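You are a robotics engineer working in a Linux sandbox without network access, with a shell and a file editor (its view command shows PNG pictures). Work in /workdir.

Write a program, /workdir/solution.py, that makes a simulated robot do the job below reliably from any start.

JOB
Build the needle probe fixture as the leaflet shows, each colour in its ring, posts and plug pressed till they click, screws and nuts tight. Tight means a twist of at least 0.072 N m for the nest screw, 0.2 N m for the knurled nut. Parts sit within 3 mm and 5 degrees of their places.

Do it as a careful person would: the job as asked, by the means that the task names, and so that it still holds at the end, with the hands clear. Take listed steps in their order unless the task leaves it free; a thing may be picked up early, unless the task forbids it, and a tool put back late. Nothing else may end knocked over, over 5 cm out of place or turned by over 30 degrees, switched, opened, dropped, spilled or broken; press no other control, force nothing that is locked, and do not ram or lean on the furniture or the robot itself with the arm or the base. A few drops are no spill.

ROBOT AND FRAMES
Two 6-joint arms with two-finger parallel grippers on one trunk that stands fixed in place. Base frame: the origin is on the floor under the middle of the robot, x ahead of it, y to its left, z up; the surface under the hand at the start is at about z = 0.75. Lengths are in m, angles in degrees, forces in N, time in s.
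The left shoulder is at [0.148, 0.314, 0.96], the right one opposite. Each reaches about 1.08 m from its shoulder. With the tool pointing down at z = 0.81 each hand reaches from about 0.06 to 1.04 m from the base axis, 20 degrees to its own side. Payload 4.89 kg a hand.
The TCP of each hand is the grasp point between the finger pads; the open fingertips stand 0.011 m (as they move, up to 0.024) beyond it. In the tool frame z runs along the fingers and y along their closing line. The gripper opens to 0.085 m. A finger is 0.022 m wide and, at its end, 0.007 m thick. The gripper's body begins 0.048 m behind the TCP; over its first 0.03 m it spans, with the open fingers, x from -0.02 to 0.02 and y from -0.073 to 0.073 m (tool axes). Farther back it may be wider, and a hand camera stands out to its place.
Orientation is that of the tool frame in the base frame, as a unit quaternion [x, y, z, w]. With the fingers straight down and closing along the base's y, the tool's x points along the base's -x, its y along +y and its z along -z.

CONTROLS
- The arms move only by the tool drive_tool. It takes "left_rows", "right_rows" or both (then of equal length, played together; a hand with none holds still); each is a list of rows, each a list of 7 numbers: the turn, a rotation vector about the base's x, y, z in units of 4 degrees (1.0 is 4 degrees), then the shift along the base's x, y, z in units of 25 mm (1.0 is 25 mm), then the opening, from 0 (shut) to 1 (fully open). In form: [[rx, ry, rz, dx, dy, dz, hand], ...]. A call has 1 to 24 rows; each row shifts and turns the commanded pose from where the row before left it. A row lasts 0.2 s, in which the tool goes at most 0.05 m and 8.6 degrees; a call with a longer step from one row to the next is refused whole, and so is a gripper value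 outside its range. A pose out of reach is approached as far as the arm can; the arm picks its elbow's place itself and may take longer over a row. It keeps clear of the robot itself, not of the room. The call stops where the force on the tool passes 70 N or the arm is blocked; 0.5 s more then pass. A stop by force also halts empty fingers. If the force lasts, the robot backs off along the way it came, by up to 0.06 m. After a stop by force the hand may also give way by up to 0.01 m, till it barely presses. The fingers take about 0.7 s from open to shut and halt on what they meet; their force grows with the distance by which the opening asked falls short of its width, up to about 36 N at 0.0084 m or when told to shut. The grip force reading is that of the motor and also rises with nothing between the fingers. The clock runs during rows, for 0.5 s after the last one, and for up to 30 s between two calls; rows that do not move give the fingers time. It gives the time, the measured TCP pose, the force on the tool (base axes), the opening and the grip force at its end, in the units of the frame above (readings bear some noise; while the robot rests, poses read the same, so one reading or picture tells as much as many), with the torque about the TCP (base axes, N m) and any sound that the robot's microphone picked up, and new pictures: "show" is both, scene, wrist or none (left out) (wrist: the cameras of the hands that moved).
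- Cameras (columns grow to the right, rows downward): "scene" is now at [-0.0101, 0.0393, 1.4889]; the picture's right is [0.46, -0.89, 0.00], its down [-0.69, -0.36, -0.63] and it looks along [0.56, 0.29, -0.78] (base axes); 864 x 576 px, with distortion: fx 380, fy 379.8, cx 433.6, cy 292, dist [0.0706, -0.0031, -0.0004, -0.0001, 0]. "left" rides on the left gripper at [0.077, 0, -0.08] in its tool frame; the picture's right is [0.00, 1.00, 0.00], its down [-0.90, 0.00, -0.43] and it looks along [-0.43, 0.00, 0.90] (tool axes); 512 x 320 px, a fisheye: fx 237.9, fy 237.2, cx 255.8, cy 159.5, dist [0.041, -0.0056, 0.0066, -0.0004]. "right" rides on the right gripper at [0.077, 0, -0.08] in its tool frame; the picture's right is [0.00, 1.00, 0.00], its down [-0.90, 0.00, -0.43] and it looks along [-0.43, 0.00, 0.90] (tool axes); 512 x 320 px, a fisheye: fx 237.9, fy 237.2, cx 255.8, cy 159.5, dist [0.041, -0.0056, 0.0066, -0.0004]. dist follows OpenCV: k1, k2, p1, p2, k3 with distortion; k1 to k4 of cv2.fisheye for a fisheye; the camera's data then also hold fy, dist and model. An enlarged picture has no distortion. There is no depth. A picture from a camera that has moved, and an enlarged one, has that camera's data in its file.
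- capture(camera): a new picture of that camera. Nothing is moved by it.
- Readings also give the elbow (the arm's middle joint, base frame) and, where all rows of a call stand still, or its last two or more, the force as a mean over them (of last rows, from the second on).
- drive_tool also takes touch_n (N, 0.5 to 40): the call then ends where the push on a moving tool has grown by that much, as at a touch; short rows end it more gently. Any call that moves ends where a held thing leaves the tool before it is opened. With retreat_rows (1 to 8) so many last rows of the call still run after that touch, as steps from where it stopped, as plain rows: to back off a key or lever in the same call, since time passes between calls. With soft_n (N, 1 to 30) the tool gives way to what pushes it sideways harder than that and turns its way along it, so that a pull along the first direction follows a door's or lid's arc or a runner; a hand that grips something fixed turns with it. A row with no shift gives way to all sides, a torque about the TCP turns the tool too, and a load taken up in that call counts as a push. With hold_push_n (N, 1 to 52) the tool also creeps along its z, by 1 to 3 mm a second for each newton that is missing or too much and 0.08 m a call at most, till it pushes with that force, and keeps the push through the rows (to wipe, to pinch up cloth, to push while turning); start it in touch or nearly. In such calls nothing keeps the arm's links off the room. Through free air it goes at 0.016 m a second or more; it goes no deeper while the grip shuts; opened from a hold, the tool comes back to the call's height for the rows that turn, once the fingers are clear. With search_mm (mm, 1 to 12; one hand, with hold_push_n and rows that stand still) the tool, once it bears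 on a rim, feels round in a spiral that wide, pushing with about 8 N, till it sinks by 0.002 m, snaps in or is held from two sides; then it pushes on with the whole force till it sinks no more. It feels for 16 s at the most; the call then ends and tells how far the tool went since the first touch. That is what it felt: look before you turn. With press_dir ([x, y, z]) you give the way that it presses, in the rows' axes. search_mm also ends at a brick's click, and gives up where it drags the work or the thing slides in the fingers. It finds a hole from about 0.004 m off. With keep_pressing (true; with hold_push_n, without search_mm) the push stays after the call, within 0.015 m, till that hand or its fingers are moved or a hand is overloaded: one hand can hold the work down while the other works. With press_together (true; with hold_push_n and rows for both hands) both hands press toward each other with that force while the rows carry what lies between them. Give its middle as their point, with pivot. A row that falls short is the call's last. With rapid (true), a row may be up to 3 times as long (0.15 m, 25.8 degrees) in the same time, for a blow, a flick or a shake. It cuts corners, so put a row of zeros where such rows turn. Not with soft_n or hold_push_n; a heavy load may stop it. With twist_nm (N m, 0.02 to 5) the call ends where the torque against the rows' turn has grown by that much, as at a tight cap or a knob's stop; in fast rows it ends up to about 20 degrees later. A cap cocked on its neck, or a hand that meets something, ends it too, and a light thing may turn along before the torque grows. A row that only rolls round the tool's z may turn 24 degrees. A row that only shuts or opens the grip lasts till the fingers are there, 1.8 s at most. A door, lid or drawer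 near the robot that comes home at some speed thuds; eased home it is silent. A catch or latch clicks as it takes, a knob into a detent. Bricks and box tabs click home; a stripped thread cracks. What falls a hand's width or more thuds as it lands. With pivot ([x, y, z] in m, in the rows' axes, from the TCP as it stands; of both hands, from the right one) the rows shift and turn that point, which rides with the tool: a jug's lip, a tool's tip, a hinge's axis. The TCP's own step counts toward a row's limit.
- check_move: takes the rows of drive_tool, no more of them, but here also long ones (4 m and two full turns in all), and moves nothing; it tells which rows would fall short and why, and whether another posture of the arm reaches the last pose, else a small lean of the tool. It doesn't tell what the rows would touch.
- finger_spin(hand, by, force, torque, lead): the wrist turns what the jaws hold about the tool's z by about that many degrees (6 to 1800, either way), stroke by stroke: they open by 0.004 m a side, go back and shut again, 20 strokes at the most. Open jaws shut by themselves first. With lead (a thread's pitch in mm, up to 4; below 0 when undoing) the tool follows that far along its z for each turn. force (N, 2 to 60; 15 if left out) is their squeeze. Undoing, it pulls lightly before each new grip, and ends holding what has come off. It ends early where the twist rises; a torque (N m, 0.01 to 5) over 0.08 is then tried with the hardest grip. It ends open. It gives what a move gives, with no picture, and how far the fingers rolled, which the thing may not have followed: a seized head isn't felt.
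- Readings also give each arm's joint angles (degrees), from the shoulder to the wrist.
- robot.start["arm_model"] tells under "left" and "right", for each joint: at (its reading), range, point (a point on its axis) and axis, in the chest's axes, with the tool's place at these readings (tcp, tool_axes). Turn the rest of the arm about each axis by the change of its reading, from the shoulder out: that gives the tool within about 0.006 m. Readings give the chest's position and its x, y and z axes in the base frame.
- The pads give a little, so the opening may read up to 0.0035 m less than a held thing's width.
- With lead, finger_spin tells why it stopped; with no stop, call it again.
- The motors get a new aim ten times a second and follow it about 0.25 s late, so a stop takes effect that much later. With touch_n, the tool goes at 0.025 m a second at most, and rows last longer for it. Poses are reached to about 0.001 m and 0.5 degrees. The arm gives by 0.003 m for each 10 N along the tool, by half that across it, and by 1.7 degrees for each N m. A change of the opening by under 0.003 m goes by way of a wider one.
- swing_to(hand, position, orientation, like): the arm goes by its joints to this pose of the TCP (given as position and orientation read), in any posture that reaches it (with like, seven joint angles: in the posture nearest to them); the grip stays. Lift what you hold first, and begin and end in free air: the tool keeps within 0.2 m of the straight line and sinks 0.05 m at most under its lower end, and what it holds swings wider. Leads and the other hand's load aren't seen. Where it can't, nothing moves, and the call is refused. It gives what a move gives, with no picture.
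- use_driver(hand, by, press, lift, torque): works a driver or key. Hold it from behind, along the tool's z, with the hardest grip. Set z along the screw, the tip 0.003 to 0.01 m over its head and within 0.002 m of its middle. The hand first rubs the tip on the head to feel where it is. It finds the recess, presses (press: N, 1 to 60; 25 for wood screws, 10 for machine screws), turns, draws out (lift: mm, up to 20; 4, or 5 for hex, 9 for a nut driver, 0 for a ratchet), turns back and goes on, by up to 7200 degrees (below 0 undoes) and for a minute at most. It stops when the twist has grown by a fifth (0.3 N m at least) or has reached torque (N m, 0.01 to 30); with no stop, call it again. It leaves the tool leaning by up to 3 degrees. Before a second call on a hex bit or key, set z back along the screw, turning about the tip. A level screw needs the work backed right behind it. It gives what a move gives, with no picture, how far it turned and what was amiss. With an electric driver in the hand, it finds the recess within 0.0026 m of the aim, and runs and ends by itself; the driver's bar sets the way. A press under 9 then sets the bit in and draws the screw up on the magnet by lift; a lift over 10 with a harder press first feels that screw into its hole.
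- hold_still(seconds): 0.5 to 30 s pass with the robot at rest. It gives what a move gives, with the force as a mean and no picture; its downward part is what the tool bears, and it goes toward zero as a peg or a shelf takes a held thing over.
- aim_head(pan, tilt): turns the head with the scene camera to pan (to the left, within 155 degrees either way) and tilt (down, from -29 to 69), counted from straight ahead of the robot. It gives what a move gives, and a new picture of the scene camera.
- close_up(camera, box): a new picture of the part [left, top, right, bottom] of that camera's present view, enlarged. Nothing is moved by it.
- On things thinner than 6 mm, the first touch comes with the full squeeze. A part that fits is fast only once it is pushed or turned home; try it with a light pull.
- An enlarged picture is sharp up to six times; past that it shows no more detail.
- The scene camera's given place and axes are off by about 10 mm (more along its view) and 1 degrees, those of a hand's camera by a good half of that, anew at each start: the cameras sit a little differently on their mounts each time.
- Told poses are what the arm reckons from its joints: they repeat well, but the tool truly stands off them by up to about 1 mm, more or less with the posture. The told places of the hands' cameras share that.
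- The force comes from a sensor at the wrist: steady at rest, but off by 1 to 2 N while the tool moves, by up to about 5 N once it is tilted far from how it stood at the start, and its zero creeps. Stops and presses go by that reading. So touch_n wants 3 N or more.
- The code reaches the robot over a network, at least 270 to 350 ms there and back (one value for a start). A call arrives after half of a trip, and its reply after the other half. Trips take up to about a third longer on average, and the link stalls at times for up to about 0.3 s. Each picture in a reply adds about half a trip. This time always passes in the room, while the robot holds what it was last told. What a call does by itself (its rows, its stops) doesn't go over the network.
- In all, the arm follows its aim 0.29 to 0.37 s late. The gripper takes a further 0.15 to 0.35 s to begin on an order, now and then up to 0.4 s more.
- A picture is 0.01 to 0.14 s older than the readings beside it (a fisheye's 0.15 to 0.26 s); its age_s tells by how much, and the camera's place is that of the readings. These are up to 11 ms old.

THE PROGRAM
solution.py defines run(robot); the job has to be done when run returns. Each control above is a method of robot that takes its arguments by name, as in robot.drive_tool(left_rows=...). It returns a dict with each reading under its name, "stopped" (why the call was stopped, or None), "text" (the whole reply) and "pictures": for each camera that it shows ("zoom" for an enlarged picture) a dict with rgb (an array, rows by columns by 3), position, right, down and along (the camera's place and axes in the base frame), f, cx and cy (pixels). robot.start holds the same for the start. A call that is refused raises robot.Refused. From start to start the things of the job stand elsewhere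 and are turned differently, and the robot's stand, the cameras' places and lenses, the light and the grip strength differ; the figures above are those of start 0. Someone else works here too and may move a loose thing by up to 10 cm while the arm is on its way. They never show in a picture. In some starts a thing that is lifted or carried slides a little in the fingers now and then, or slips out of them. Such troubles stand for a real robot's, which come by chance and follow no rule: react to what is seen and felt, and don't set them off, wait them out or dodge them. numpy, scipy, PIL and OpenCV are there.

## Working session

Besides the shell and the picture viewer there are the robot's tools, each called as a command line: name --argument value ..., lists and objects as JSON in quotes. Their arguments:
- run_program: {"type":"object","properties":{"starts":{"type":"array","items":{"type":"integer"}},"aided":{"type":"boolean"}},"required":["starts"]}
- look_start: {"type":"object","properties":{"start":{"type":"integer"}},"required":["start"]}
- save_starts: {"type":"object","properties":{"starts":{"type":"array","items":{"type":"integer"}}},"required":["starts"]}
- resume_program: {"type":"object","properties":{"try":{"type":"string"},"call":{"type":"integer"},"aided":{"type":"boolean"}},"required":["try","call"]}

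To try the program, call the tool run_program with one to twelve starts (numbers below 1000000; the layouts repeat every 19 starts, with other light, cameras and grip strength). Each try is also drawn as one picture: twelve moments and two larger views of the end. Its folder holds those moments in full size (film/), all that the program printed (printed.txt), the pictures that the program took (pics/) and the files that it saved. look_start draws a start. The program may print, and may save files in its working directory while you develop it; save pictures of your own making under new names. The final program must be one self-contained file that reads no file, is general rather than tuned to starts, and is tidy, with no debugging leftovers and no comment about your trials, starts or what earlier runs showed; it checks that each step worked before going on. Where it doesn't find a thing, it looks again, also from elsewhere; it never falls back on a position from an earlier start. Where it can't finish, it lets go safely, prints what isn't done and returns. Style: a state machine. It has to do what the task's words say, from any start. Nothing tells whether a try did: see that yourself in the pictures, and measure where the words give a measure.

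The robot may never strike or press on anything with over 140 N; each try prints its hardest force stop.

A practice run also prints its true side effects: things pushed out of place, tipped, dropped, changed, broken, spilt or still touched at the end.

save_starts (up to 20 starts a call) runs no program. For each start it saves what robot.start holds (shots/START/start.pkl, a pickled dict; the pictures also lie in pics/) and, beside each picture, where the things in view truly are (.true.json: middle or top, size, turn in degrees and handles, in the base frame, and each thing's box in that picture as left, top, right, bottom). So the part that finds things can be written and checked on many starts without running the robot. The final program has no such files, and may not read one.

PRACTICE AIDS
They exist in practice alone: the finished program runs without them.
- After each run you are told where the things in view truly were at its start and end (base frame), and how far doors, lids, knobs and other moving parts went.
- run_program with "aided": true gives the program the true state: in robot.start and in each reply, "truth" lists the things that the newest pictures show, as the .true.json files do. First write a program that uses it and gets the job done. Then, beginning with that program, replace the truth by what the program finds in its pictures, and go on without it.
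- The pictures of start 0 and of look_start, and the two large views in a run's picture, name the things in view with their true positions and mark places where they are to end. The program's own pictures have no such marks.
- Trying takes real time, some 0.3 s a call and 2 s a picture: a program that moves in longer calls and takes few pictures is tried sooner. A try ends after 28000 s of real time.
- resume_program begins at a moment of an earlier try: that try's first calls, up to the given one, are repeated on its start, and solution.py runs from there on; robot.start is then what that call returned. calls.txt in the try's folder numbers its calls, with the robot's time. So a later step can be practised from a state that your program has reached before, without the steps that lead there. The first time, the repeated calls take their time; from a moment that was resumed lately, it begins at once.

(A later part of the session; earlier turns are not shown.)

View /tmp/a.png

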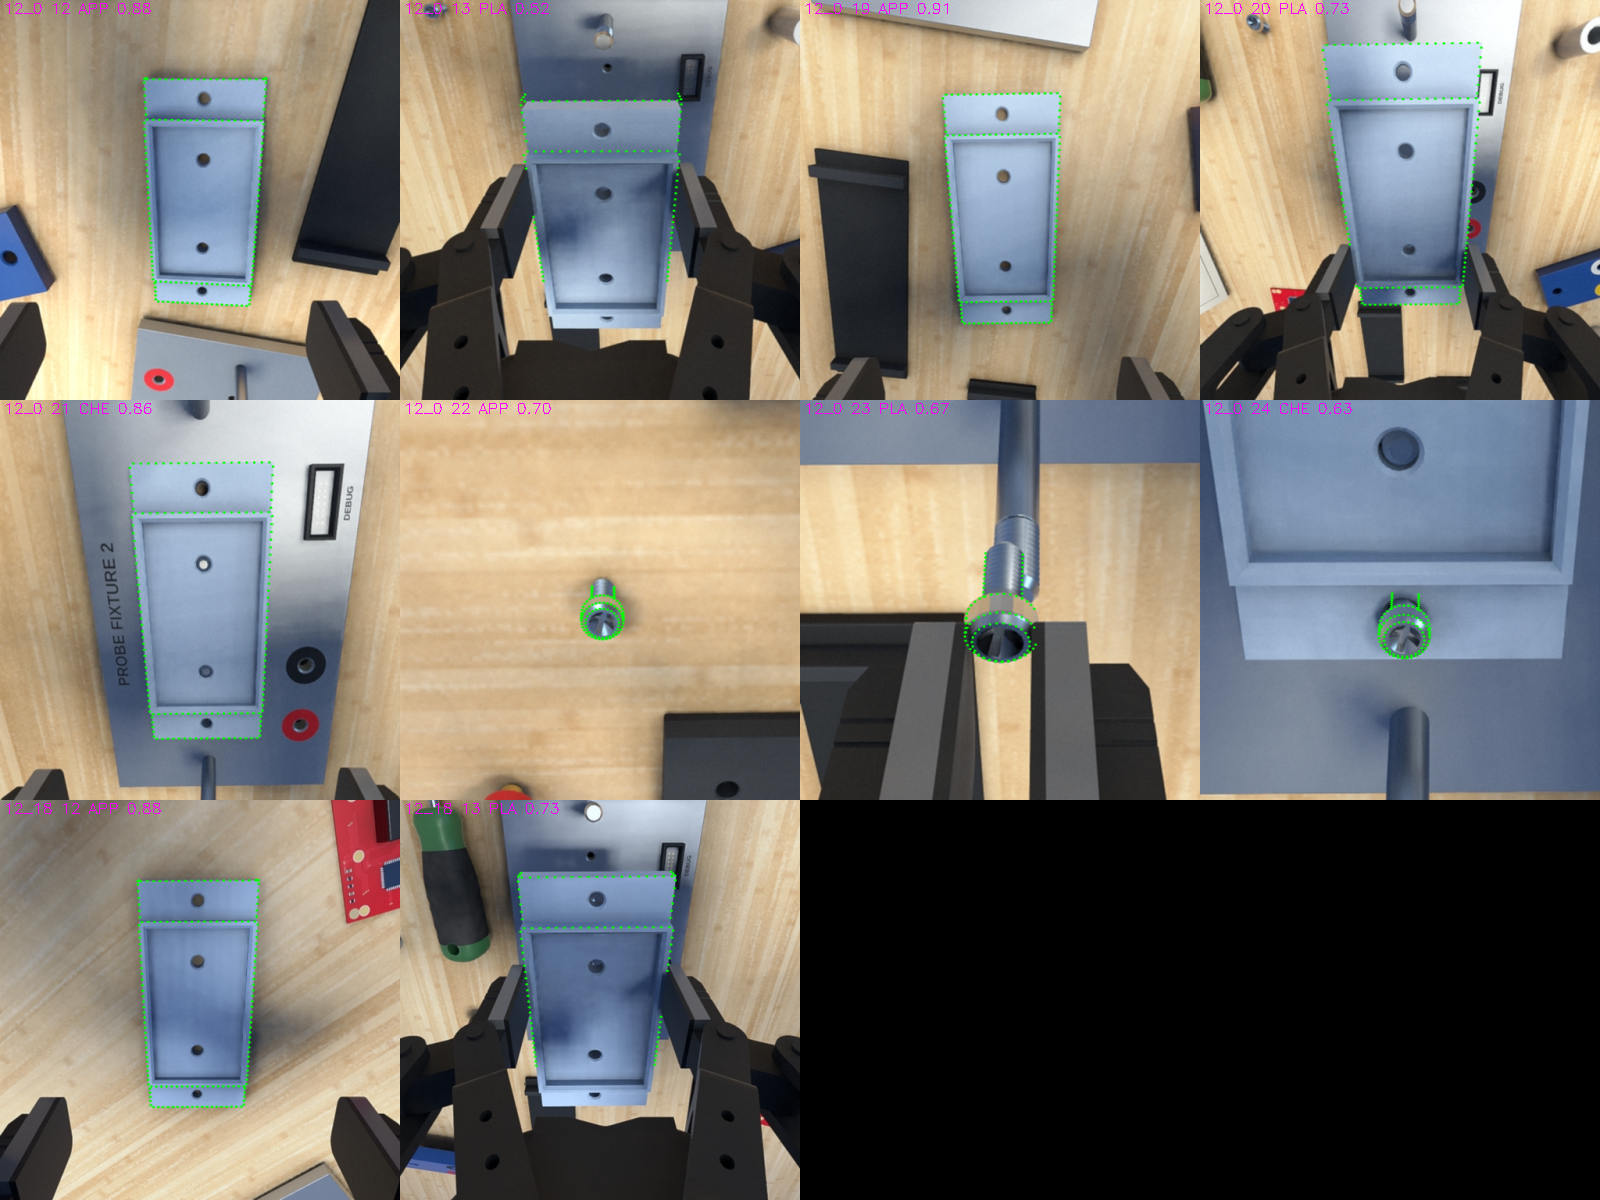

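```bash
cd /workdir; wc -l src/*.py; cat src/a_geom.py src/b_shape.py
```

```text
   96 src/a_geom.py
  130 src/b_shape.py
  211 src/c_parts.py
  327 src/d_vision.py
  171 src/e_arm.py
  251 src/f_bench.py
  412 src/g_machine.py
 1598 total
"""Builds the needle probe fixture of the leaflet with the left arm.

Lengths are in mm and angles in degrees; a pose is a 4 x 4 matrix in the base
frame. A part's own frame has its origin under its middle, z up and x along it.
"""
from collections import namedtuple
from enum import Enum, auto
from itertools import product

import cv2
import numpy as np
from scipy.optimize import least_squares
from scipy.spatial.transform import Rotation

TABLE = 750.0
UP = np.array([0.0, 0.0, 1.0])
FINGERS_DOWN = np.diag([-1.0, 1.0, -1.0])


# ---------------------------------------------------------------- geometry

def unit(v):
    v = np.asarray(v, float)
    return v / np.maximum(np.linalg.norm(v, axis=-1, keepdims=True), 1e-9)


def turn(rotvec):
    return Rotation.from_rotvec(np.array(rotvec, float), degrees=True).as_matrix()


def rotvec_of(matrix):
    return Rotation.from_matrix(matrix).as_rotvec(degrees=True)


def pose(place=(0, 0, 0), axes=None, yaw=0.0):
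    result = np.eye(4)
    result[:3, :3] = turn(UP * yaw) if axes is None else axes
    result[:3, 3] = place
    return result


def inverse(frame):
    return pose(-frame[:3, :3].T @ frame[:3, 3], frame[:3, :3].T)


def apply(frame, points):
    return np.asarray(points, float) @ frame[:3, :3].T + frame[:3, 3]


def shifted(frame, by):
    return pose(frame[:3, 3] + by, frame[:3, :3])


def turned(frame, rotvec, about):
    """The frame after a turn (base axes) about a point."""
    matrix = turn(rotvec)
    return pose(about - matrix @ about, matrix) @ frame


def swing(a, b):
    """The shortest turn from direction a to direction b."""
    axis = np.cross(a, b)
    angle = np.degrees(np.arctan2(np.linalg.norm(axis), np.dot(a, b)))
    return unit(axis) * angle


def angle_between(a, b):
    return float(np.degrees(np.arctan2(np.linalg.norm(np.cross(a, b)), np.dot(a, b))))


def yaw_of(frame):
    return float(np.degrees(np.arctan2(frame[1, 0], frame[0, 0])))


def tilt_of(frame):
    return angle_between(frame[:3, 2], UP)


def wrap(angle):
    return (angle + 180.0) % 360.0 - 180.0


def level_gap(a, b):
    return float(np.hypot(a[0] - b[0], a[1] - b[1]))


def compass(count):
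    """Level directions, evenly spread."""
    a = np.arange(count) * 2 * np.pi / count
    return np.c_[np.cos(a), np.sin(a), 0 * a]


def corners_of(low, high):
    return np.array(list(product(*zip(low, high))), float)


# ---------------------------------------------------------------- shapes

class Shape:
    """A thing made of boxes and upright cylinders, with the edges and colours that it shows."""

    def __init__(self, step):
        self.step = step
        self.boxes, self.cylinders, self.walls = [], [], []
        self.points, self.tangents = np.zeros((0, 3)), np.zeros((0, 3))
        self.spots, self.colours = np.zeros((0, 3)), []

    def _add(self, points, tangents):
        self.points = np.vstack([self.points, points])
        self.tangents = np.vstack([self.tangents, np.broadcast_to(tangents, points.shape)])
        return self

    def line(self, a, b):
        a, b = np.array(a, float), np.array(b, float)
        count = max(1, round(np.linalg.norm(b - a) / self.step))
        return self._add(a + np.outer((np.arange(count) + 0.5) / count, b - a), unit(b - a))

    def rectangle(self, x, y, length, width, z):
        corners = [(x + i * length / 2, y + j * width / 2, z)
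                   for i, j in ((1, 1), (-1, 1), (-1, -1), (1, -1))]
        for k in range(4):
            self.line(corners[k - 1], corners[k])
        return self

    def circle(self, x, y, radius, z):
        out = compass(max(12, round(2 * np.pi * radius / self.step)))
        return self._add((x, y, z) + radius * out, np.cross(UP, out))

    def box(self, x, y, length, width, low, high, edges="top"):
        self.boxes.append((np.array([x - length / 2, y - width / 2, low]),
                           np.array([x + length / 2, y + width / 2, high])))
        if "top" in edges:
            self.rectangle(x, y, length, width, high)
        if "foot" in edges:
            self.rectangle(x, y, length, width, low)
        if "side" in edges:
            for i in (-length / 2, length / 2):
                for j in (-width / 2, width / 2):
                    self.line((x + i, y + j, low), (x + i, y + j, high))
        return self

    def cylinder(self, x, y, radius, low, high, edges="top side"):
        self.cylinders.append((x, y, radius, low, high))
        if "top" in edges:
            self.circle(x, y, radius, high)
        if "foot" in edges:
            self.circle(x, y, radius, low)
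        if "side" in edges:
            count = max(1, round((high - low) / self.step))
            self.walls += [(x, y, low + (high - low) * (k + 0.5) / count, radius, side)
                           for k in range(count) for side in (-1, 1)]
        return self

    def paint(self, colour, spots):
        self.spots = np.vstack([self.spots, spots])
        self.colours += [colour] * len(spots)
        return self

    def paint_ring(self, colour, x, y, radius, z, count=6):
        return self.paint(colour, (x, y, z) + radius * compass(count))

    def bounds(self):
        corners = [corner for box in self.boxes for corner in box]
        for x, y, radius, low, high in self.cylinders:
            corners += [(x - radius, y - radius, low), (x + radius, y + radius, high)]
        return np.min(corners, axis=0), np.max(corners, axis=0)

    def surface(self):
        """Points spread over all of the solids' faces."""
        def spread(low, high):
            return np.linspace(low, high, int((high - low) / 4) + 2)

        points = []
        for low, high in self.boxes:
            grid = np.stack(np.meshgrid(*map(spread, low, high)), -1).reshape(-1, 3)
            points.append(grid[((grid == low) | (grid == high)).any(1)])
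        for x, y, radius, low, high in self.cylinders:
            points += [(x, y, z) + radius * compass(16) for z in spread(low, high)]
            points += [(x, y, z) + radius / 2 * compass(6) for z in (low, high)]
        return np.vstack(points)

    def distance(self, points):
        """How far each point is from the solids; below zero inside them."""
        beyond = [np.maximum(low - points, points - high) for low, high in self.boxes]
        for x, y, radius, low, high in self.cylinders:
            beyond.append(np.c_[np.linalg.norm(points[:, :2] - (x, y), axis=1) - radius,
                                np.maximum(low - points[:, 2], points[:, 2] - high)])
        return np.min([np.linalg.norm(np.maximum(gaps, 0), axis=1) + np.minimum(gaps.max(1), 0)
                       for gaps in beyond], axis=0)

    def hides(self, points, eye, grow=-0.1):
        """Which points lie behind the solids as seen from the eye (all in the shape's frame)."""
        ray = unit(eye - points)
        ray = np.where(np.abs(ray) < 1e-9, 1e-9, ray)
        hidden = np.zeros(len(points), bool)
        for low, high in self.boxes:
            a, b = (low - grow - points) / ray, (high + grow - points) / ray
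            enter, leave = np.minimum(a, b).max(1), np.maximum(a, b).min(1)
            hidden |= leave > np.maximum(enter, 0)
        for x, y, radius, low, high in self.cylinders:
            off = points[:, :2] - (x, y)
            square = (ray[:, :2] ** 2).sum(1)
            middle = -(off * ray[:, :2]).sum(1) / square
            room = middle ** 2 - ((off ** 2).sum(1) - (radius + grow) ** 2) / square
            half = np.sqrt(np.maximum(room, 0))
            a, b = (low - grow - points[:, 2]) / ray[:, 2], (high + grow - points[:, 2]) / ray[:, 2]
            enter = np.maximum(middle - half, np.minimum(a, b))
            leave = np.minimum(middle + half, np.maximum(a, b))
            hidden |= leave > np.maximum(enter, 0)
        return hidden

    def outline(self, eye):
        """Points and tangents of the edges and silhouettes that the eye sees."""
        points, tangents = self.points, self.tangents
        if self.walls:
            walls = np.array(self.walls)
            toward = eye[:2] - walls[:, :2]
            spread = np.arccos(np.minimum(walls[:, 3] / np.linalg.norm(toward, axis=1), 1))
            a = np.arctan2(toward[:, 1], toward[:, 0]) + walls[:, 4] * spread
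            rim = (walls[:, :3] + walls[:, 3:4] * np.c_[np.cos(a), np.sin(a), 0 * a])[spread > 1.2]
            points = np.vstack([points, rim])
            tangents = np.vstack([tangents, np.tile(UP, (len(rim), 1))])
        seen = ~self.hides(points, eye)
        return points[seen], tangents[seen]
```

```bash
cd /workdir; cat src/c_parts.py
```

```text
# ---------------------------------------------------------------- the gripper

PAD_HALF = 11.0
Grip = namedtuple("Grip", "tool width cost")


def fingertip(opening):
    """How far the fingertips stand beyond the TCP."""
    return np.sqrt(57.15 ** 2 - (opening / 2 - 5.8) ** 2) - 32.85


def finger_shape(opening):
    tip, half = fingertip(opening), opening / 2
    shape = Shape(4)
    for side in (-1, 1):
        shape.box(0, side * (half + 3.75), 2 * PAD_HALF, 7.5, tip - 38, tip, "")
        shape.box(0, side * (half + 13), 17, 12, tip - 40, tip - 9, "")
        shape.box(0, side * (half + 18), 39, 34, tip - 62, tip - 37, "")
    return shape.box(0, 0, 40, 146, -75, -42, "")


def hand_shape(opening):
    """The fingers with the gripper's body and its camera."""
    return finger_shape(opening).box(0, 0, 84, 100, -230, -68, "").box(68, 0, 56, 40, -115, -66, "")


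def grip(width, height, yaw=0, x=0, pitch=0, along=0, depth=0, cost=0):
    """A grip in the part's frame.

    The part's point (x, 0, height) lies 'along' from the pads' middle line and 'depth'
    from their tips. With a pitch the hand leans to the side of its camera.
    """
    axes = turn(UP * yaw) @ turn((0, -pitch, 0)) @ FINGERS_DOWN
    place = np.array([x, 0, height]) - axes @ (along, 0, fingertip(width) - depth)
    return Grip(pose(place, axes), width, cost + abs(pitch) / 5 + abs(x) / 10)


def upright_grips(width, heights, yaws=(0,), places=(0,), pitches=(0, 12, -12, 24, -24, 36, -36)):
    """Grips from above whose lowest pad corner is at one of the heights, best at the first."""
    return [grip(width, height + PAD_HALF * abs(np.sin(np.radians(pitch))) / 2, yaw, x, pitch,
                 np.sign(pitch) * PAD_HALF / 2, cost=2 * heights.index(height))
            for height, yaw, x, pitch in product(heights, yaws, places, pitches)]


def corner_grips(width, height, radius, yaws=(0,), pitches=(36, 45, -45, -54, 90, -90, 126, 135, -135, -144)):
    """Slanted grips by the pads' corners, which can turn a part onto or off its side."""
    grips = []
    for yaw, pitch in product(yaws, pitches):
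        sin, cos = np.sin(np.radians(pitch)), np.cos(np.radians(pitch))
        sunk = min(radius - 1.5, 8.0)
        along = -np.sign(round(sin * cos, 3)) * (PAD_HALF - sunk * abs(cos))
        grips.append(grip(width, height, yaw, 0, pitch, along, sunk * abs(sin), cost=4))
    return grips


# ---------------------------------------------------------------- the kit

class Kind:
    """A sort of part: its shape, the turn after which it looks the same, and how to hold it.

    'rests' are the turns from upright in which it can lie after a fall. A flat kind has none,
    but may lie aslant on something else.
    """

    def __init__(self, name, shape, symmetry, grips=(), rests=(), grid=1.2, flat=False):
        self.name, self.shape, self.symmetry, self.grid, self.flat = name, shape, symmetry, grid, flat
        self.grips = sorted(grips, key=lambda option: option.cost)
        self.rests = [turn(rest) for rest in rests]
        self.surface = shape.surface()
        self.corners = corners_of(*shape.bounds())
        self.anchor = shape.spots[np.array(shape.colours) == shape.colours[0]].mean(0)
        self.middle = np.r_[self.corners.mean(0)[:2], self.anchor[2]]
        self.radius = float(np.linalg.norm(self.surface - self.middle, axis=1).max())

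    def centre(self, frame):
        return apply(frame, self.middle)

    def attitudes(self, axes, step=None):
        """Poses in which it rests this way up on the plane z = 0, with its main colour over the origin."""
        step = step or min(15.0, np.degrees(1.5 * self.grid / self.radius))
        height = -((self.surface - self.anchor) @ axes.T)[:, 2].min()
        span = self.symmetry if abs(axes[2, 2]) > 0.9 else 360
        return [pose(UP * height, yaw=yaw) @ pose(-axes @ self.anchor, axes)
                for yaw in (np.arange(0, span, step) if span != ROUND else [0])]

    def alike(self, frame):
        """The poses that can't be told from this one."""
        if self.symmetry == ROUND and 30 < tilt_of(frame) < 150:
            frame = frame @ pose(yaw=np.degrees(np.arctan2(frame[2, 1], frame[2, 0])))
            return [frame, frame @ pose(yaw=180)]
        return [frame @ pose(yaw=yaw) for yaw in range(0, 360, self.symmetry)]


ROUND = 15
PLATE, STUD_TOP = 13.0, 71.0
STUDS, SCREW_HOLES, DOWELS = (-85, 85), (-56, 56), (-26, 26)
POST_RINGS = {"red": (-62, -52), "black": (-26, -52)}
SOCKET = (50, -52)
PROBE_RINGS = [("black", -39, 16), ("green", -13, 16), ("red", 13, 16), ("yellow", 39, 16),
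               ("red", -39, -16), ("yellow", -13, -16), ("green", 13, -16), ("white", 39, -16)]
BLOCK_SLOTS = [pose((x, y, 6)) for x, y in product((-54, -18, 18, 54), (-21, 21))]
ON_SIDE, ON_HEAD = (0, 90, 0), (0, 180, 0)


def make_base():
    shape = Shape(4).box(0, -7.5, 207.8, 124.8, 0, PLATE).box(*SOCKET, 29.2, 13.2, PLATE, PLATE + 6.2, "top foot")
    for stud, hole, dowel in zip(STUDS, SCREW_HOLES, DOWELS):
        shape.cylinder(stud, 0, 4, PLATE, STUD_TOP - 1, "side").circle(hole, 0, 3.1, PLATE)
        shape.cylinder(dowel, 0, 3, PLATE, PLATE + 6, "")
    for colour, (x, y) in POST_RINGS.items():
        shape.circle(x, y, 10.4, PLATE).circle(x, y, 4.6, PLATE).paint_ring(colour, x, y, 7.5, PLATE, 4)
    shape.paint("pale", [(x, y, PLATE) for x, y in product((-95, 10, 95), (-60, 45))])
    return Kind("base", shape, 360, grid=4, flat=True)


def make_block():
    shape = Shape(4).box(0, 0, 140, 72, 0, 38, "top side foot")
    for slot in BLOCK_SLOTS:
        shape.circle(*slot[:2, 3], 6.25, slot[2, 3] + 53.2)
    shape.paint("black", [(x, y, 38) for x, y in product((-66, -36, 0, 36, 66), (-32, 0, 32))])
    return Kind("probe block", shape, 180, grid=4)


def make_nest():
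    shape = Shape(3).box(0, 0, 130, 58, 0, 8, "side").rectangle(0, 0, 93.8, 58, 13)
    for side in (-1, 1):
        shape.box(side * 45.9, 0, 2, 58, 7, 13, "").box(0, side * 28, 93.8, 2, 7, 13, "")
        shape.line((side * 65, -29, 8), (side * 65, 29, 8))
        for y in (-29, 29):
            shape.line((side * 47, y, 8), (side * 65, y, 8))
        shape.circle(side * SCREW_HOLES[1], 0, 2.9, 7.7).circle(side * DOWELS[1], 0, 3.2, 7.5)
    shape.paint("pale", [(x, y, 8) for x, y in product((-58, -35, 0, 35, 58), (-19, 19))])
    grips = upright_grips(58, (2, 5), places=(0, 16, -16, 32, -32), pitches=(0, 20, -20))
    return Kind("nest", shape, 180, grips, grid=4, flat=True)


def make_board():
    shape = Shape(2.5).box(0, 0, 86, 50, 0, 1.7).box(0, 0, 19.8, 14.9, 1.7, 15.5, "top side foot")
    shape.box(-37, 0, 10, 16, 1.7, 8.6, "top side foot")
    for _, x, y in PROBE_RINGS:
        shape.circle(x, y, 2.7, 1.7)
    shape.paint("red", [(x, y, 1.7) for x, y in product((-31, -21, 21, 31), (-15, 15))])
    shape.paint_ring("black", 0, 0, 4, 15.5, 3).paint_ring("pale", -37, 0, 2.5, 8.6, 3)
    grips = upright_grips(15, (4.5,), (0, 180)) + upright_grips(20, (4.5,), (90, 270))
    return Kind("board", shape, 360, grips, grid=3, flat=True)


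def make_bridge():
    shape = Shape(4).box(0, 0, 195.7, 55.9, 0, 12, "top side")
    shape.paint("blue", [(x, y, 12) for x, y in product((-88, -62, 62, 88), (-18, 18))])
    for x in STUDS:
        shape.circle(x, 0, 5.3, 12)
    for colour, x, y in PROBE_RINGS:
        shape.circle(x, y, 9.9, 12).circle(x, y, 4.3, 12).paint_ring(colour, x, y, 7.1, 12, 2)
    grips = upright_grips(56, (2, 4, 6), (0, 180), (0, 20, -20, 40, -40), (0, 20, -20))
    return Kind("bridge", shape, 360, grips, grid=4, flat=True)


def make_screw():
    shape = Shape(0.8).cylinder(0, 0, 4.4, 12, 15.1, "top side foot").cylinder(0, 0, 3.5, 15, 16, "top")
    shape.cylinder(0, 0, 2.45, 0, 12, "side").circle(0, 0, 2.1, 0)
    shape.paint_ring("steel", 0, 0, 2, 15.5).paint("steel", [(0, 0, z) for z in (2, 4, 6, 8)])
    grips = [grip(8.8, 12.3, pitch=pitch, along=8.5) for pitch in (15, 25, 35)]
    grips += corner_grips(8.8, 13.8, 4.4, pitches=(28, 33, 81, -99, -140, -150))
    return Kind("screw", shape, ROUND, grips, [(0, 81, 0), ON_HEAD], grid=0.9)


def make_sleeve():
    shape = Shape(1.5).cylinder(0, 0, 9, 0, 30, "top side foot").circle(0, 0, 4.5, 30).circle(0, 0, 4.5, 0)
    shape.paint_ring("white", 0, 0, 7, 30).paint_ring("white", 0, 0, 6, 15).paint_ring("white", 0, 0, 6, 3)
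    return Kind("sleeve", shape, ROUND, upright_grips(18, (15, 21)) + corner_grips(18, 21, 9), [ON_SIDE])


def make_nut():
    shape = Shape(1.5).cylinder(0, 0, 12.3, 4, 14, "top side foot").circle(0, 0, 4.4, 14)
    shape.cylinder(0, 0, 8, 0, 4, "side foot").circle(0, 0, 4.4, 0)
    shape.paint_ring("brass", 0, 0, 9.5, 13).paint_ring("brass", 0, 0, 10.5, 6)
    return Kind("nut", shape, ROUND, upright_grips(24, (3.5, 7)) + corner_grips(24, 9, 12), [ON_SIDE, ON_HEAD])


def make_post(colour):
    shape = Shape(1.2).cylinder(0, 0, 7.15, 8, 30, "top side foot").circle(0, 0, 2, 30)
    shape.cylinder(0, 0, 2.9, 0, 8, "side")
    shape.paint_ring(colour, 0, 0, 5.5, 28).paint_ring(colour, 0, 0, 5.5, 10)
    grips = upright_grips(14.4, (14, 22)) + corner_grips(14.4, 22, 7.2)
    return Kind(colour + " post", shape, ROUND, grips, [ON_SIDE, ON_HEAD])


def make_plug():
    shape = Shape(1.5).box(0, 0, 31.7, 13.9, 6, 23.5, "top side foot").box(0, 0, 24, 8, 0, 6, "side foot")
    shape.paint("orange", corners_of((-13, -4.5, 8), (13, 4.5, 22)))
    grips = upright_grips(32, (10,), (90,)) + upright_grips(14, (10,))
    grips += corner_grips(32, 17, 7, (90,)) + corner_grips(14, 17, 16)
    return Kind("plug", shape, 180, grips, [(90, 0, 0), ON_SIDE, ON_HEAD])


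def make_probe(colour):
    shape = Shape(1.2).cylinder(0, 0, 6.25, 32, 53.2, "top side foot").cylinder(0, 0, 2.4, 53, 54.2, "top")
    shape.cylinder(0, 0, 2.9, 14, 32, "side").cylinder(0, 0, 1.0, 0, 14, "side")
    shape.paint_ring(colour, 0, 0, 4.8, 51).paint_ring(colour, 0, 0, 4.8, 35)
    grips = upright_grips(12.5, (41, 46), pitches=(0, 12, 24))
    grips += corner_grips(12.5, 47.5, 6.2, pitches=(32, 38, 45, -45, -54, 90, -90))
    return Kind(colour + " probe", shape, ROUND, grips, [ON_SIDE, (0, 81, 0)])


BASE, BLOCK, NEST, BOARD, BRIDGE = make_base(), make_block(), make_nest(), make_board(), make_bridge()
SCREW, SLEEVE, NUT, PLUG = make_screw(), make_sleeve(), make_nut(), make_plug()
POSTS = {colour: make_post(colour) for colour in POST_RINGS}
PROBES = {colour: make_probe(colour) for colour, _, _ in PROBE_RINGS}
```

```bash
cd /workdir; cat src/d_vision.py
```

```text
# ---------------------------------------------------------------- vision

Sighting = namedtuple("Sighting", "quality pose")
STANDING = (5, 5, 0, 0, 0, 8)
FREE = (10, 10, 10, 15, 15, 15)
FALLEN = (5, 5, 1.5, 8, 8, 10)
HELD = (1, 0.5, 0.3, 0.5, 1, 0.5)
SLID = (5, 0.5, 5, 1, 12, 1)
IN_PLACE = (0.4, 0.4, 3, 1, 1, 1)
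EDGE_BINS = 8
CELL = 4.0
WOOD = np.array([1.135, 1.0, 0.845])


def ramp(value, zero, one):
    return np.clip((value - zero) / (one - zero), 0, 1)


def colour_maps(rgb):
    """How well each pixel fits each named colour, from 0 to 1."""
    smooth = cv2.GaussianBlur(rgb.astype(np.float32) / 255, (0, 0), 0.8)
    hue, strength, value = cv2.split(cv2.cvtColor(smooth, cv2.COLOR_RGB2HSV))

    def tint(middle, spread, weak, strong):
        near = ramp(np.abs(wrap(hue - middle)), spread + 6, spread)
        return near * ramp(strength, weak, strong) * ramp(value, 0.12, 0.22)

    warmth = (smooth[..., 0] - smooth[..., 2]) / (value + 0.05)
    steel = ramp(warmth, 0.22, 0.08) * ramp(strength * value, 0.42, 0.32)
    return {"red": tint(357, 14, 0.3, 0.5), "orange": tint(26, 9, 0.48, 0.62),
            "brass": np.maximum(tint(47, 12, 0.38, 0.52), tint(66, 20, 0.14, 0.24)),
            "yellow": tint(53, 9, 0.42, 0.58),
            "green": tint(135, 30, 0.25, 0.4), "blue": tint(220, 15, 0.35, 0.55),
            "black": ramp(value, 0.5, 0.36) * ramp(strength * value, 0.2, 0.12),
            "steel": steel, "pale": steel * ramp(value, 0.3, 0.42),
            "white": ramp(strength, 0.3, 0.18) * ramp(value, 0.35, 0.5),
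            "wood": tint(42, 20, 0.0, 0.2) * ramp(strength, 0.66, 0.56) * ramp(value, 0.3, 0.4)
                    + ramp(smooth[..., :2].min(2), 0.96, 0.99)}


def white_balance(pictures):
    """Gains for red, green and blue that take out the colour cast; most of what is seen is the table's wood."""
    pixels = np.vstack([picture.rgb[::8, ::8].reshape(-1, 3) for picture in pictures]) + 1.0
    gains = WOOD / np.median(pixels / pixels[:, 1:2], axis=0)
    return np.clip(gains / gains.min(), 1, 1.25)


def edge_strength(across, along):
    """From 0 to 1, given the squared colour slopes across and along a supposed edge."""
    return across / (across + 40.0) * (across / (across + along + 1e-6)) ** 3


class Picture:
    """An enlarged picture from the hand's camera."""

    def __init__(self, data, gripper, mount_error, gains):
        self.rgb = np.asarray(data["rgb"], np.uint8)
        self.size = np.array(self.rgb.shape[1::-1])
        self.focal, self.centre = data["f"], np.array([data["cx"], data["cy"]])
        self.told = told_camera(data)
        self.gripper = gripper
        self.slopes, self.edge_maps = {}, {}
        self.correct(mount_error)
        self.balance(gains)

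    def balance(self, gains):
        self.colours = colour_maps(np.minimum(self.rgb * gains, 255))

    def correct(self, mount_error):
        self.camera = self.told @ mount_error
        self.eye = self.camera[:3, 3]

    def project(self, points):
        local = (points - self.eye) @ self.camera[:3, :3]
        return local[..., :2] / np.maximum(local[..., 2:], 1.0) * self.focal + self.centre

    def scale(self, point):
        """Pixels to the mm."""
        return self.focal / max((point - self.eye) @ self.camera[:3, 2], 50.0)

    def contains(self, pixels):
        return ((pixels > 2) & (pixels < self.size - 3)).all(-1)

    def cells(self, pixels):
        whole = np.clip(np.rint(pixels), 0, self.size - 1).astype(int)
        return whole[..., 1], whole[..., 0]

    def shows(self, points, screens=(), grow=-0.1):
        """Which points are in the picture and behind neither the gripper nor a (shape, pose)."""
        seen = self.contains(self.project(points))
        for shape, frame in (self.gripper, *screens):
            back = inverse(frame)
            seen[seen] = ~shape.hides(apply(back, points[seen]), apply(back, self.eye), grow)
        return seen

    def colour_at(self, name, points, outside=0.0):
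        pixels = self.project(points)
        return np.where(self.contains(pixels), self.colours[name][self.cells(pixels)], outside)

    def slope(self, blur):
        blur = 0.7 * 2 ** (round(2 * np.log2(max(blur / 0.7, 1))) / 2)
        if blur not in self.slopes:
            smooth = cv2.GaussianBlur(self.rgb.astype(np.float32), (0, 0), blur)
            gain = np.hypot(blur, 1.0) / np.hypot(0.7, 1.0) / 8
            self.slopes[blur] = [cv2.Sobel(smooth, -1, dx, 1 - dx, scale=gain) for dx in (1, 0)]
        return self.slopes[blur]

    def edge_map(self, slack):
        """Edge strength by direction, spread over so many pixels."""
        slack = max(1, round(slack))
        if slack not in self.edge_maps:
            dx, dy = self.slope(slack / 3)
            xx, xy, yy = (dx * dx).sum(2), (dx * dy).sum(2), (dy * dy).sum(2)
            disc = cv2.getStructuringElement(cv2.MORPH_ELLIPSE, (2 * slack - 1,) * 2)
            maps = []
            for c, s, _ in compass(2 * EDGE_BINS)[:EDGE_BINS].tolist():
                across = np.maximum(c * c * xx + 2 * c * s * xy + s * s * yy, 0)
                spread = cv2.dilate(edge_strength(across / 3, (xx + yy - across) / 3), disc)
                maps.append(cv2.GaussianBlur(spread, (0, 0), slack / 2))
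            self.edge_maps[slack] = np.array(maps)
        return self.edge_maps[slack]

    def outline(self, shape, frame):
        """The shape's edges as points in the base frame, their pixels and their normals there."""
        points, tangents = shape.outline(apply(inverse(frame), self.eye))
        world = apply(frame, points)
        pixels = self.project(world)
        along = unit(self.project(apply(frame, points + 0.1 * tangents)) - pixels)
        return world, pixels, along[:, ::-1] * (-1, 1)

    def find_edges(self, pixels, normals, doubt):
        """For each pixel, how far along its normal the picture has an edge, and how surely."""
        pitch = max(0.5, doubt / 4)
        offsets = np.arange(-12, 13) * pitch
        grid = (pixels[:, None] + normals[:, None] * offsets[:, None]).astype(np.float32)
        dx, dy = (cv2.remap(part, grid, None, cv2.INTER_LINEAR) for part in self.slope(doubt / 3))
        nx, ny = normals[:, 0, None, None], normals[:, 1, None, None]
        across, along = ((dx * nx + dy * ny) ** 2).sum(2), ((dy * nx - dx * ny) ** 2).sum(2)
        size = np.sqrt(across)
        before, here, after = size[:, :-2], size[:, 1:-1], size[:, 2:]
        peak = (here >= before) & (here > after)
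        bend = np.minimum(before - 2 * here + after, -1e-6)
        offsets = offsets[1:-1] + peak * pitch * (before - after) / (2 * bend)
        sure = peak * edge_strength(across, along)[:, 1:-1] * np.exp(-0.5 * (offsets / doubt) ** 2)
        share = sure ** 2 * here
        return (share * offsets).sum(1) / (share.sum(1) + 1e-9), sure.max(1)

    def match(self, kind, frame, doubt, screens=()):
        """Visible edge points, the ways in which they'd move to the picture's edges, how far, how surely."""
        world, pixels, normals = self.outline(kind.shape, frame)
        seen = self.shows(world, screens)
        if not seen.any():
            return np.zeros((0, 3)), np.zeros((0, 3)), np.zeros(0), np.zeros(0)
        world, pixels, normals = world[seen], pixels[seen], normals[seen]
        offsets, sure = self.find_edges(pixels, normals, max(1.0, doubt * self.scale(kind.centre(frame))))
        inward = -(normals * (pixels - self.centre)).sum(1) / self.focal
        ways = np.c_[normals, inward] @ self.camera[:3, :3].T
        return world, ways, offsets * ((world - self.eye) @ self.camera[:3, 2]) / self.focal, sure


def told_camera(data):
    axes = Rotation.from_matrix(np.c_[data["right"], data["down"], data["along"]]).as_matrix()
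    return pose(1000 * np.asarray(data["position"]), axes)


def fit(pictures, kind, guess, freedom, doubt, screens=(), axes=np.eye(3)):
    """Draws a pose onto the pictures' edges.

    'freedom' is how far the guess may be off along and about the axes; 'doubt' is how far
    from the outline the edges are sought at first.
    """
    centre = kind.centre(guess)
    spread = np.kron(np.eye(2), axes) * np.array(freedom, float)
    change, frame = np.zeros(6), guess
    for reach in np.geomspace(doubt, 0.15, 12):
        normal, pull = np.eye(6), -change
        for picture in pictures:
            world, ways, gaps, sure = picture.match(kind, frame, reach, screens)
            rows = np.c_[ways, np.radians(np.cross(world - kind.centre(frame), ways))] @ spread
            weights = sure * (3000.0 if kind.flat else 500.0) / max(len(sure), 30)
            normal = normal + rows.T @ (rows * weights[:, None])
            pull = pull + rows.T @ (gaps * weights)
        change = change + np.linalg.solve(normal, pull)
        move = spread @ change
        frame = shifted(turned(guess, move[3:], centre), move[:3])
    return frame


def quality(picture, kind, frame, screens=(), share=0.7):
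    """From 0 to 1: how well the picture shows this kind at this pose; 'share' of it should be in view."""
    sure = picture.match(kind, frame, 0.3, screens)[3]
    whole = len(picture.outline(kind.shape, frame)[0])
    spots = apply(frame, kind.shape.spots)
    seen = picture.shows(spots, screens)
    if not seen.any():
        return 0.0
    fits = np.array([picture.colour_at(name, spot) for name, spot in zip(kind.shape.colours, spots)])
    return float(sure.sum() / max(len(sure), share * whole) * ramp(fits[seen].mean(), 0.15, 0.8))


def coloured_places(picture, kind, attitude, places):
    """The places at which the kind's colours fit in that attitude, and how well."""
    spots = apply(attitude, kind.shape.spots)
    missed = np.zeros(len(places))
    for name, spot in zip(kind.shape.colours, spots):
        missed = missed + 1 - picture.colour_at(name, places + spot, outside=0.5)
        keep = missed < 0.5 * len(spots)
        places, missed = places[keep], missed[keep]
    return places, 1 - missed / len(spots)


def likely_places(picture, kind, attitude, places):
    """A finer grid round those places at which the kind's main colour is about, and the scale there."""
    anchors = places + apply(attitude, kind.anchor)
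    pixels = picture.project(anchors)
    inside = picture.contains(pixels)
    if not inside.any():
        return places[inside], 1.0
    scale = picture.scale(anchors[inside].mean(0))
    window = np.ones((1 + 2 * round((CELL / 2 + min(kind.radius / 6, 12)) * scale),) * 2, np.uint8)
    about = cv2.dilate(picture.colours[kind.shape.colours[0]], window)[picture.cells(pixels)] > 0.5
    parts = round(CELL / kind.grid)
    finer = [(x, y, 0) for x, y in product(((np.arange(parts) + 0.5) / parts - 0.5) * CELL, repeat=2)]
    return (places[inside & about, None] + finer).reshape(-1, 3), scale


def edge_scores(picture, edges, outline, places, count):
    """The mean edge strength at so many of an outline's points, if it is moved by each of the places."""
    world, _, normals = (part[np.linspace(0, len(part) - 1, count).astype(int)] for part in outline)
    bins = np.rint(np.arctan2(normals[:, 1], normals[:, 0]) / np.pi * EDGE_BINS).astype(int) % EDGE_BINS
    pixels = picture.project(places[:, None] + world)
    return np.where(picture.contains(pixels), edges[(bins, *picture.cells(pixels))], 0.2).mean(1)


def guesses(picture, kind, attitudes, places):
    """Rough sightings from trying each of some equally high attitudes at each place."""
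    places, scale = likely_places(picture, kind, attitudes[0], places)
    found = []
    for attitude in attitudes if len(places) else ():
        fitting, colour = coloured_places(picture, kind, attitude, places)
        edges = picture.edge_map(kind.grid * scale * 0.7)
        tiles = np.floor(fitting[:, :2] / max(25, kind.radius)) @ (1, 1000)
        for tile in np.unique(tiles):
            here = np.flatnonzero(tiles == tile)
            middle = fitting[here].mean(0)
            outline = picture.outline(kind.shape, shifted(attitude, middle))
            for count in (14, 70):
                scores = edge_scores(picture, edges, outline, fitting[here] - middle, count) * (0.5 + colour[here])
                here = here[np.argsort(-scores)[:20]]
            found.append(Sighting(scores.max(), shifted(attitude, fitting[here[0]])))
    return found


def best_first(sightings):
    return sorted(sightings, key=lambda sighting: -sighting.quality)


def detect(picture, kind, places, screens=(), fallen=False):
    """Sightings of a kind that stands, or if fallen also lies, near one of the places; best first."""
    found = []
    for axes in [np.eye(3)] + kind.rests * fallen:
        tried = []
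        for guess in best_first(guesses(picture, kind, kind.attitudes(axes), places)):
            spots = apply(guess.pose, kind.shape.spots)
            known = any(np.abs(spots - other).max() < 3 * kind.grid + kind.radius / 10 for other in tried)
            if known or picture.shows(spots, screens).mean() < 0.3:
                continue
            tried.append(spots)
            found.append(sight(picture, kind, guess.pose, usual_freedom(kind, guess.pose), kind.grid, screens))
            if len(tried) == 4:
                break
    return best_first(found)


def usual_freedom(kind, frame):
    return FREE if kind.flat else STANDING if tilt_of(frame) < 1 else FALLEN


def sight(picture, kind, guess, freedom, doubt, screens=(), axes=np.eye(3)):
    frame = fit([picture], kind, guess, freedom, doubt, screens, axes)
    return Sighting(quality(picture, kind, frame, screens), frame)


def recognise(picture, kind, frame, screens):
    """The best sighting of a thing that should be about where it was."""
    freedom = usual_freedom(kind, frame)
    return best_first(sight(picture, kind, shifted(frame, offset), freedom, 1.2 * kind.grid, screens)
                      for offset in (np.zeros(3), *(2.5 * compass(6))))[0]


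def find_in_hand(picture, kind, expected, tool):
    """The best sighting of a held part, which may have slid or swung between the pads."""
    axes, pads = tool[:3, :3], apply(tool, (0, 0, 18))
    steady = sight(picture, kind, expected, HELD, 1.2, axes=axes)
    starts = [shifted(turned(expected, axes[:, 1] * angle, pads), axes @ (x, 0, z))
              for angle, (x, z) in product((0, -12, 12, -24, 24), ((0, 0), (0, 4), (0, 8), (-4, 2), (4, 2)))]
    slid = best_first(sight(picture, kind, start, SLID, 2, axes=axes) for start in starts)[0]
    DEV.say('    steady', steady.quality, 'slid', slid.quality, off(inverse(tool) @ slid.pose, inverse(tool) @ expected))  #dev
    return slid if slid.quality > steady.quality + 0.04 else steady


def grid_around(point, radius, height):
    offsets = np.arange(-radius, radius + 1, CELL)
    return np.array([(point[0] + x, point[1] + y, height) for x, y in product(offsets, offsets)])


def calibrate(pictures, frames, plate_height):
    """The camera's mounting error and the base's pose, from the base as fitted in each picture."""
    marks = BASE.shape.points[::5]
    targets = [picture.project(apply(frame, marks)) for picture, frame in zip(pictures, frames)]

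    def unpack(values):
        return (pose(values[:3], turn(values[3:6])),
                pose((values[6], values[7], plate_height - PLATE), yaw=values[8]))

    def misses(values):
        mount_error, base = unpack(values)
        for picture in pictures:
            picture.correct(mount_error)
        return np.concatenate([(picture.project(apply(base, marks)) - target).ravel()
                               for picture, target in zip(pictures, targets)] + [values[3:6]])

    start = np.r_[np.zeros(6), frames[0][:2, 3], yaw_of(frames[0])]
    result = least_squares(misses, start, loss="soft_l1")
    return (*unpack(result.x), float(np.abs(misses(result.x)).mean()))
```

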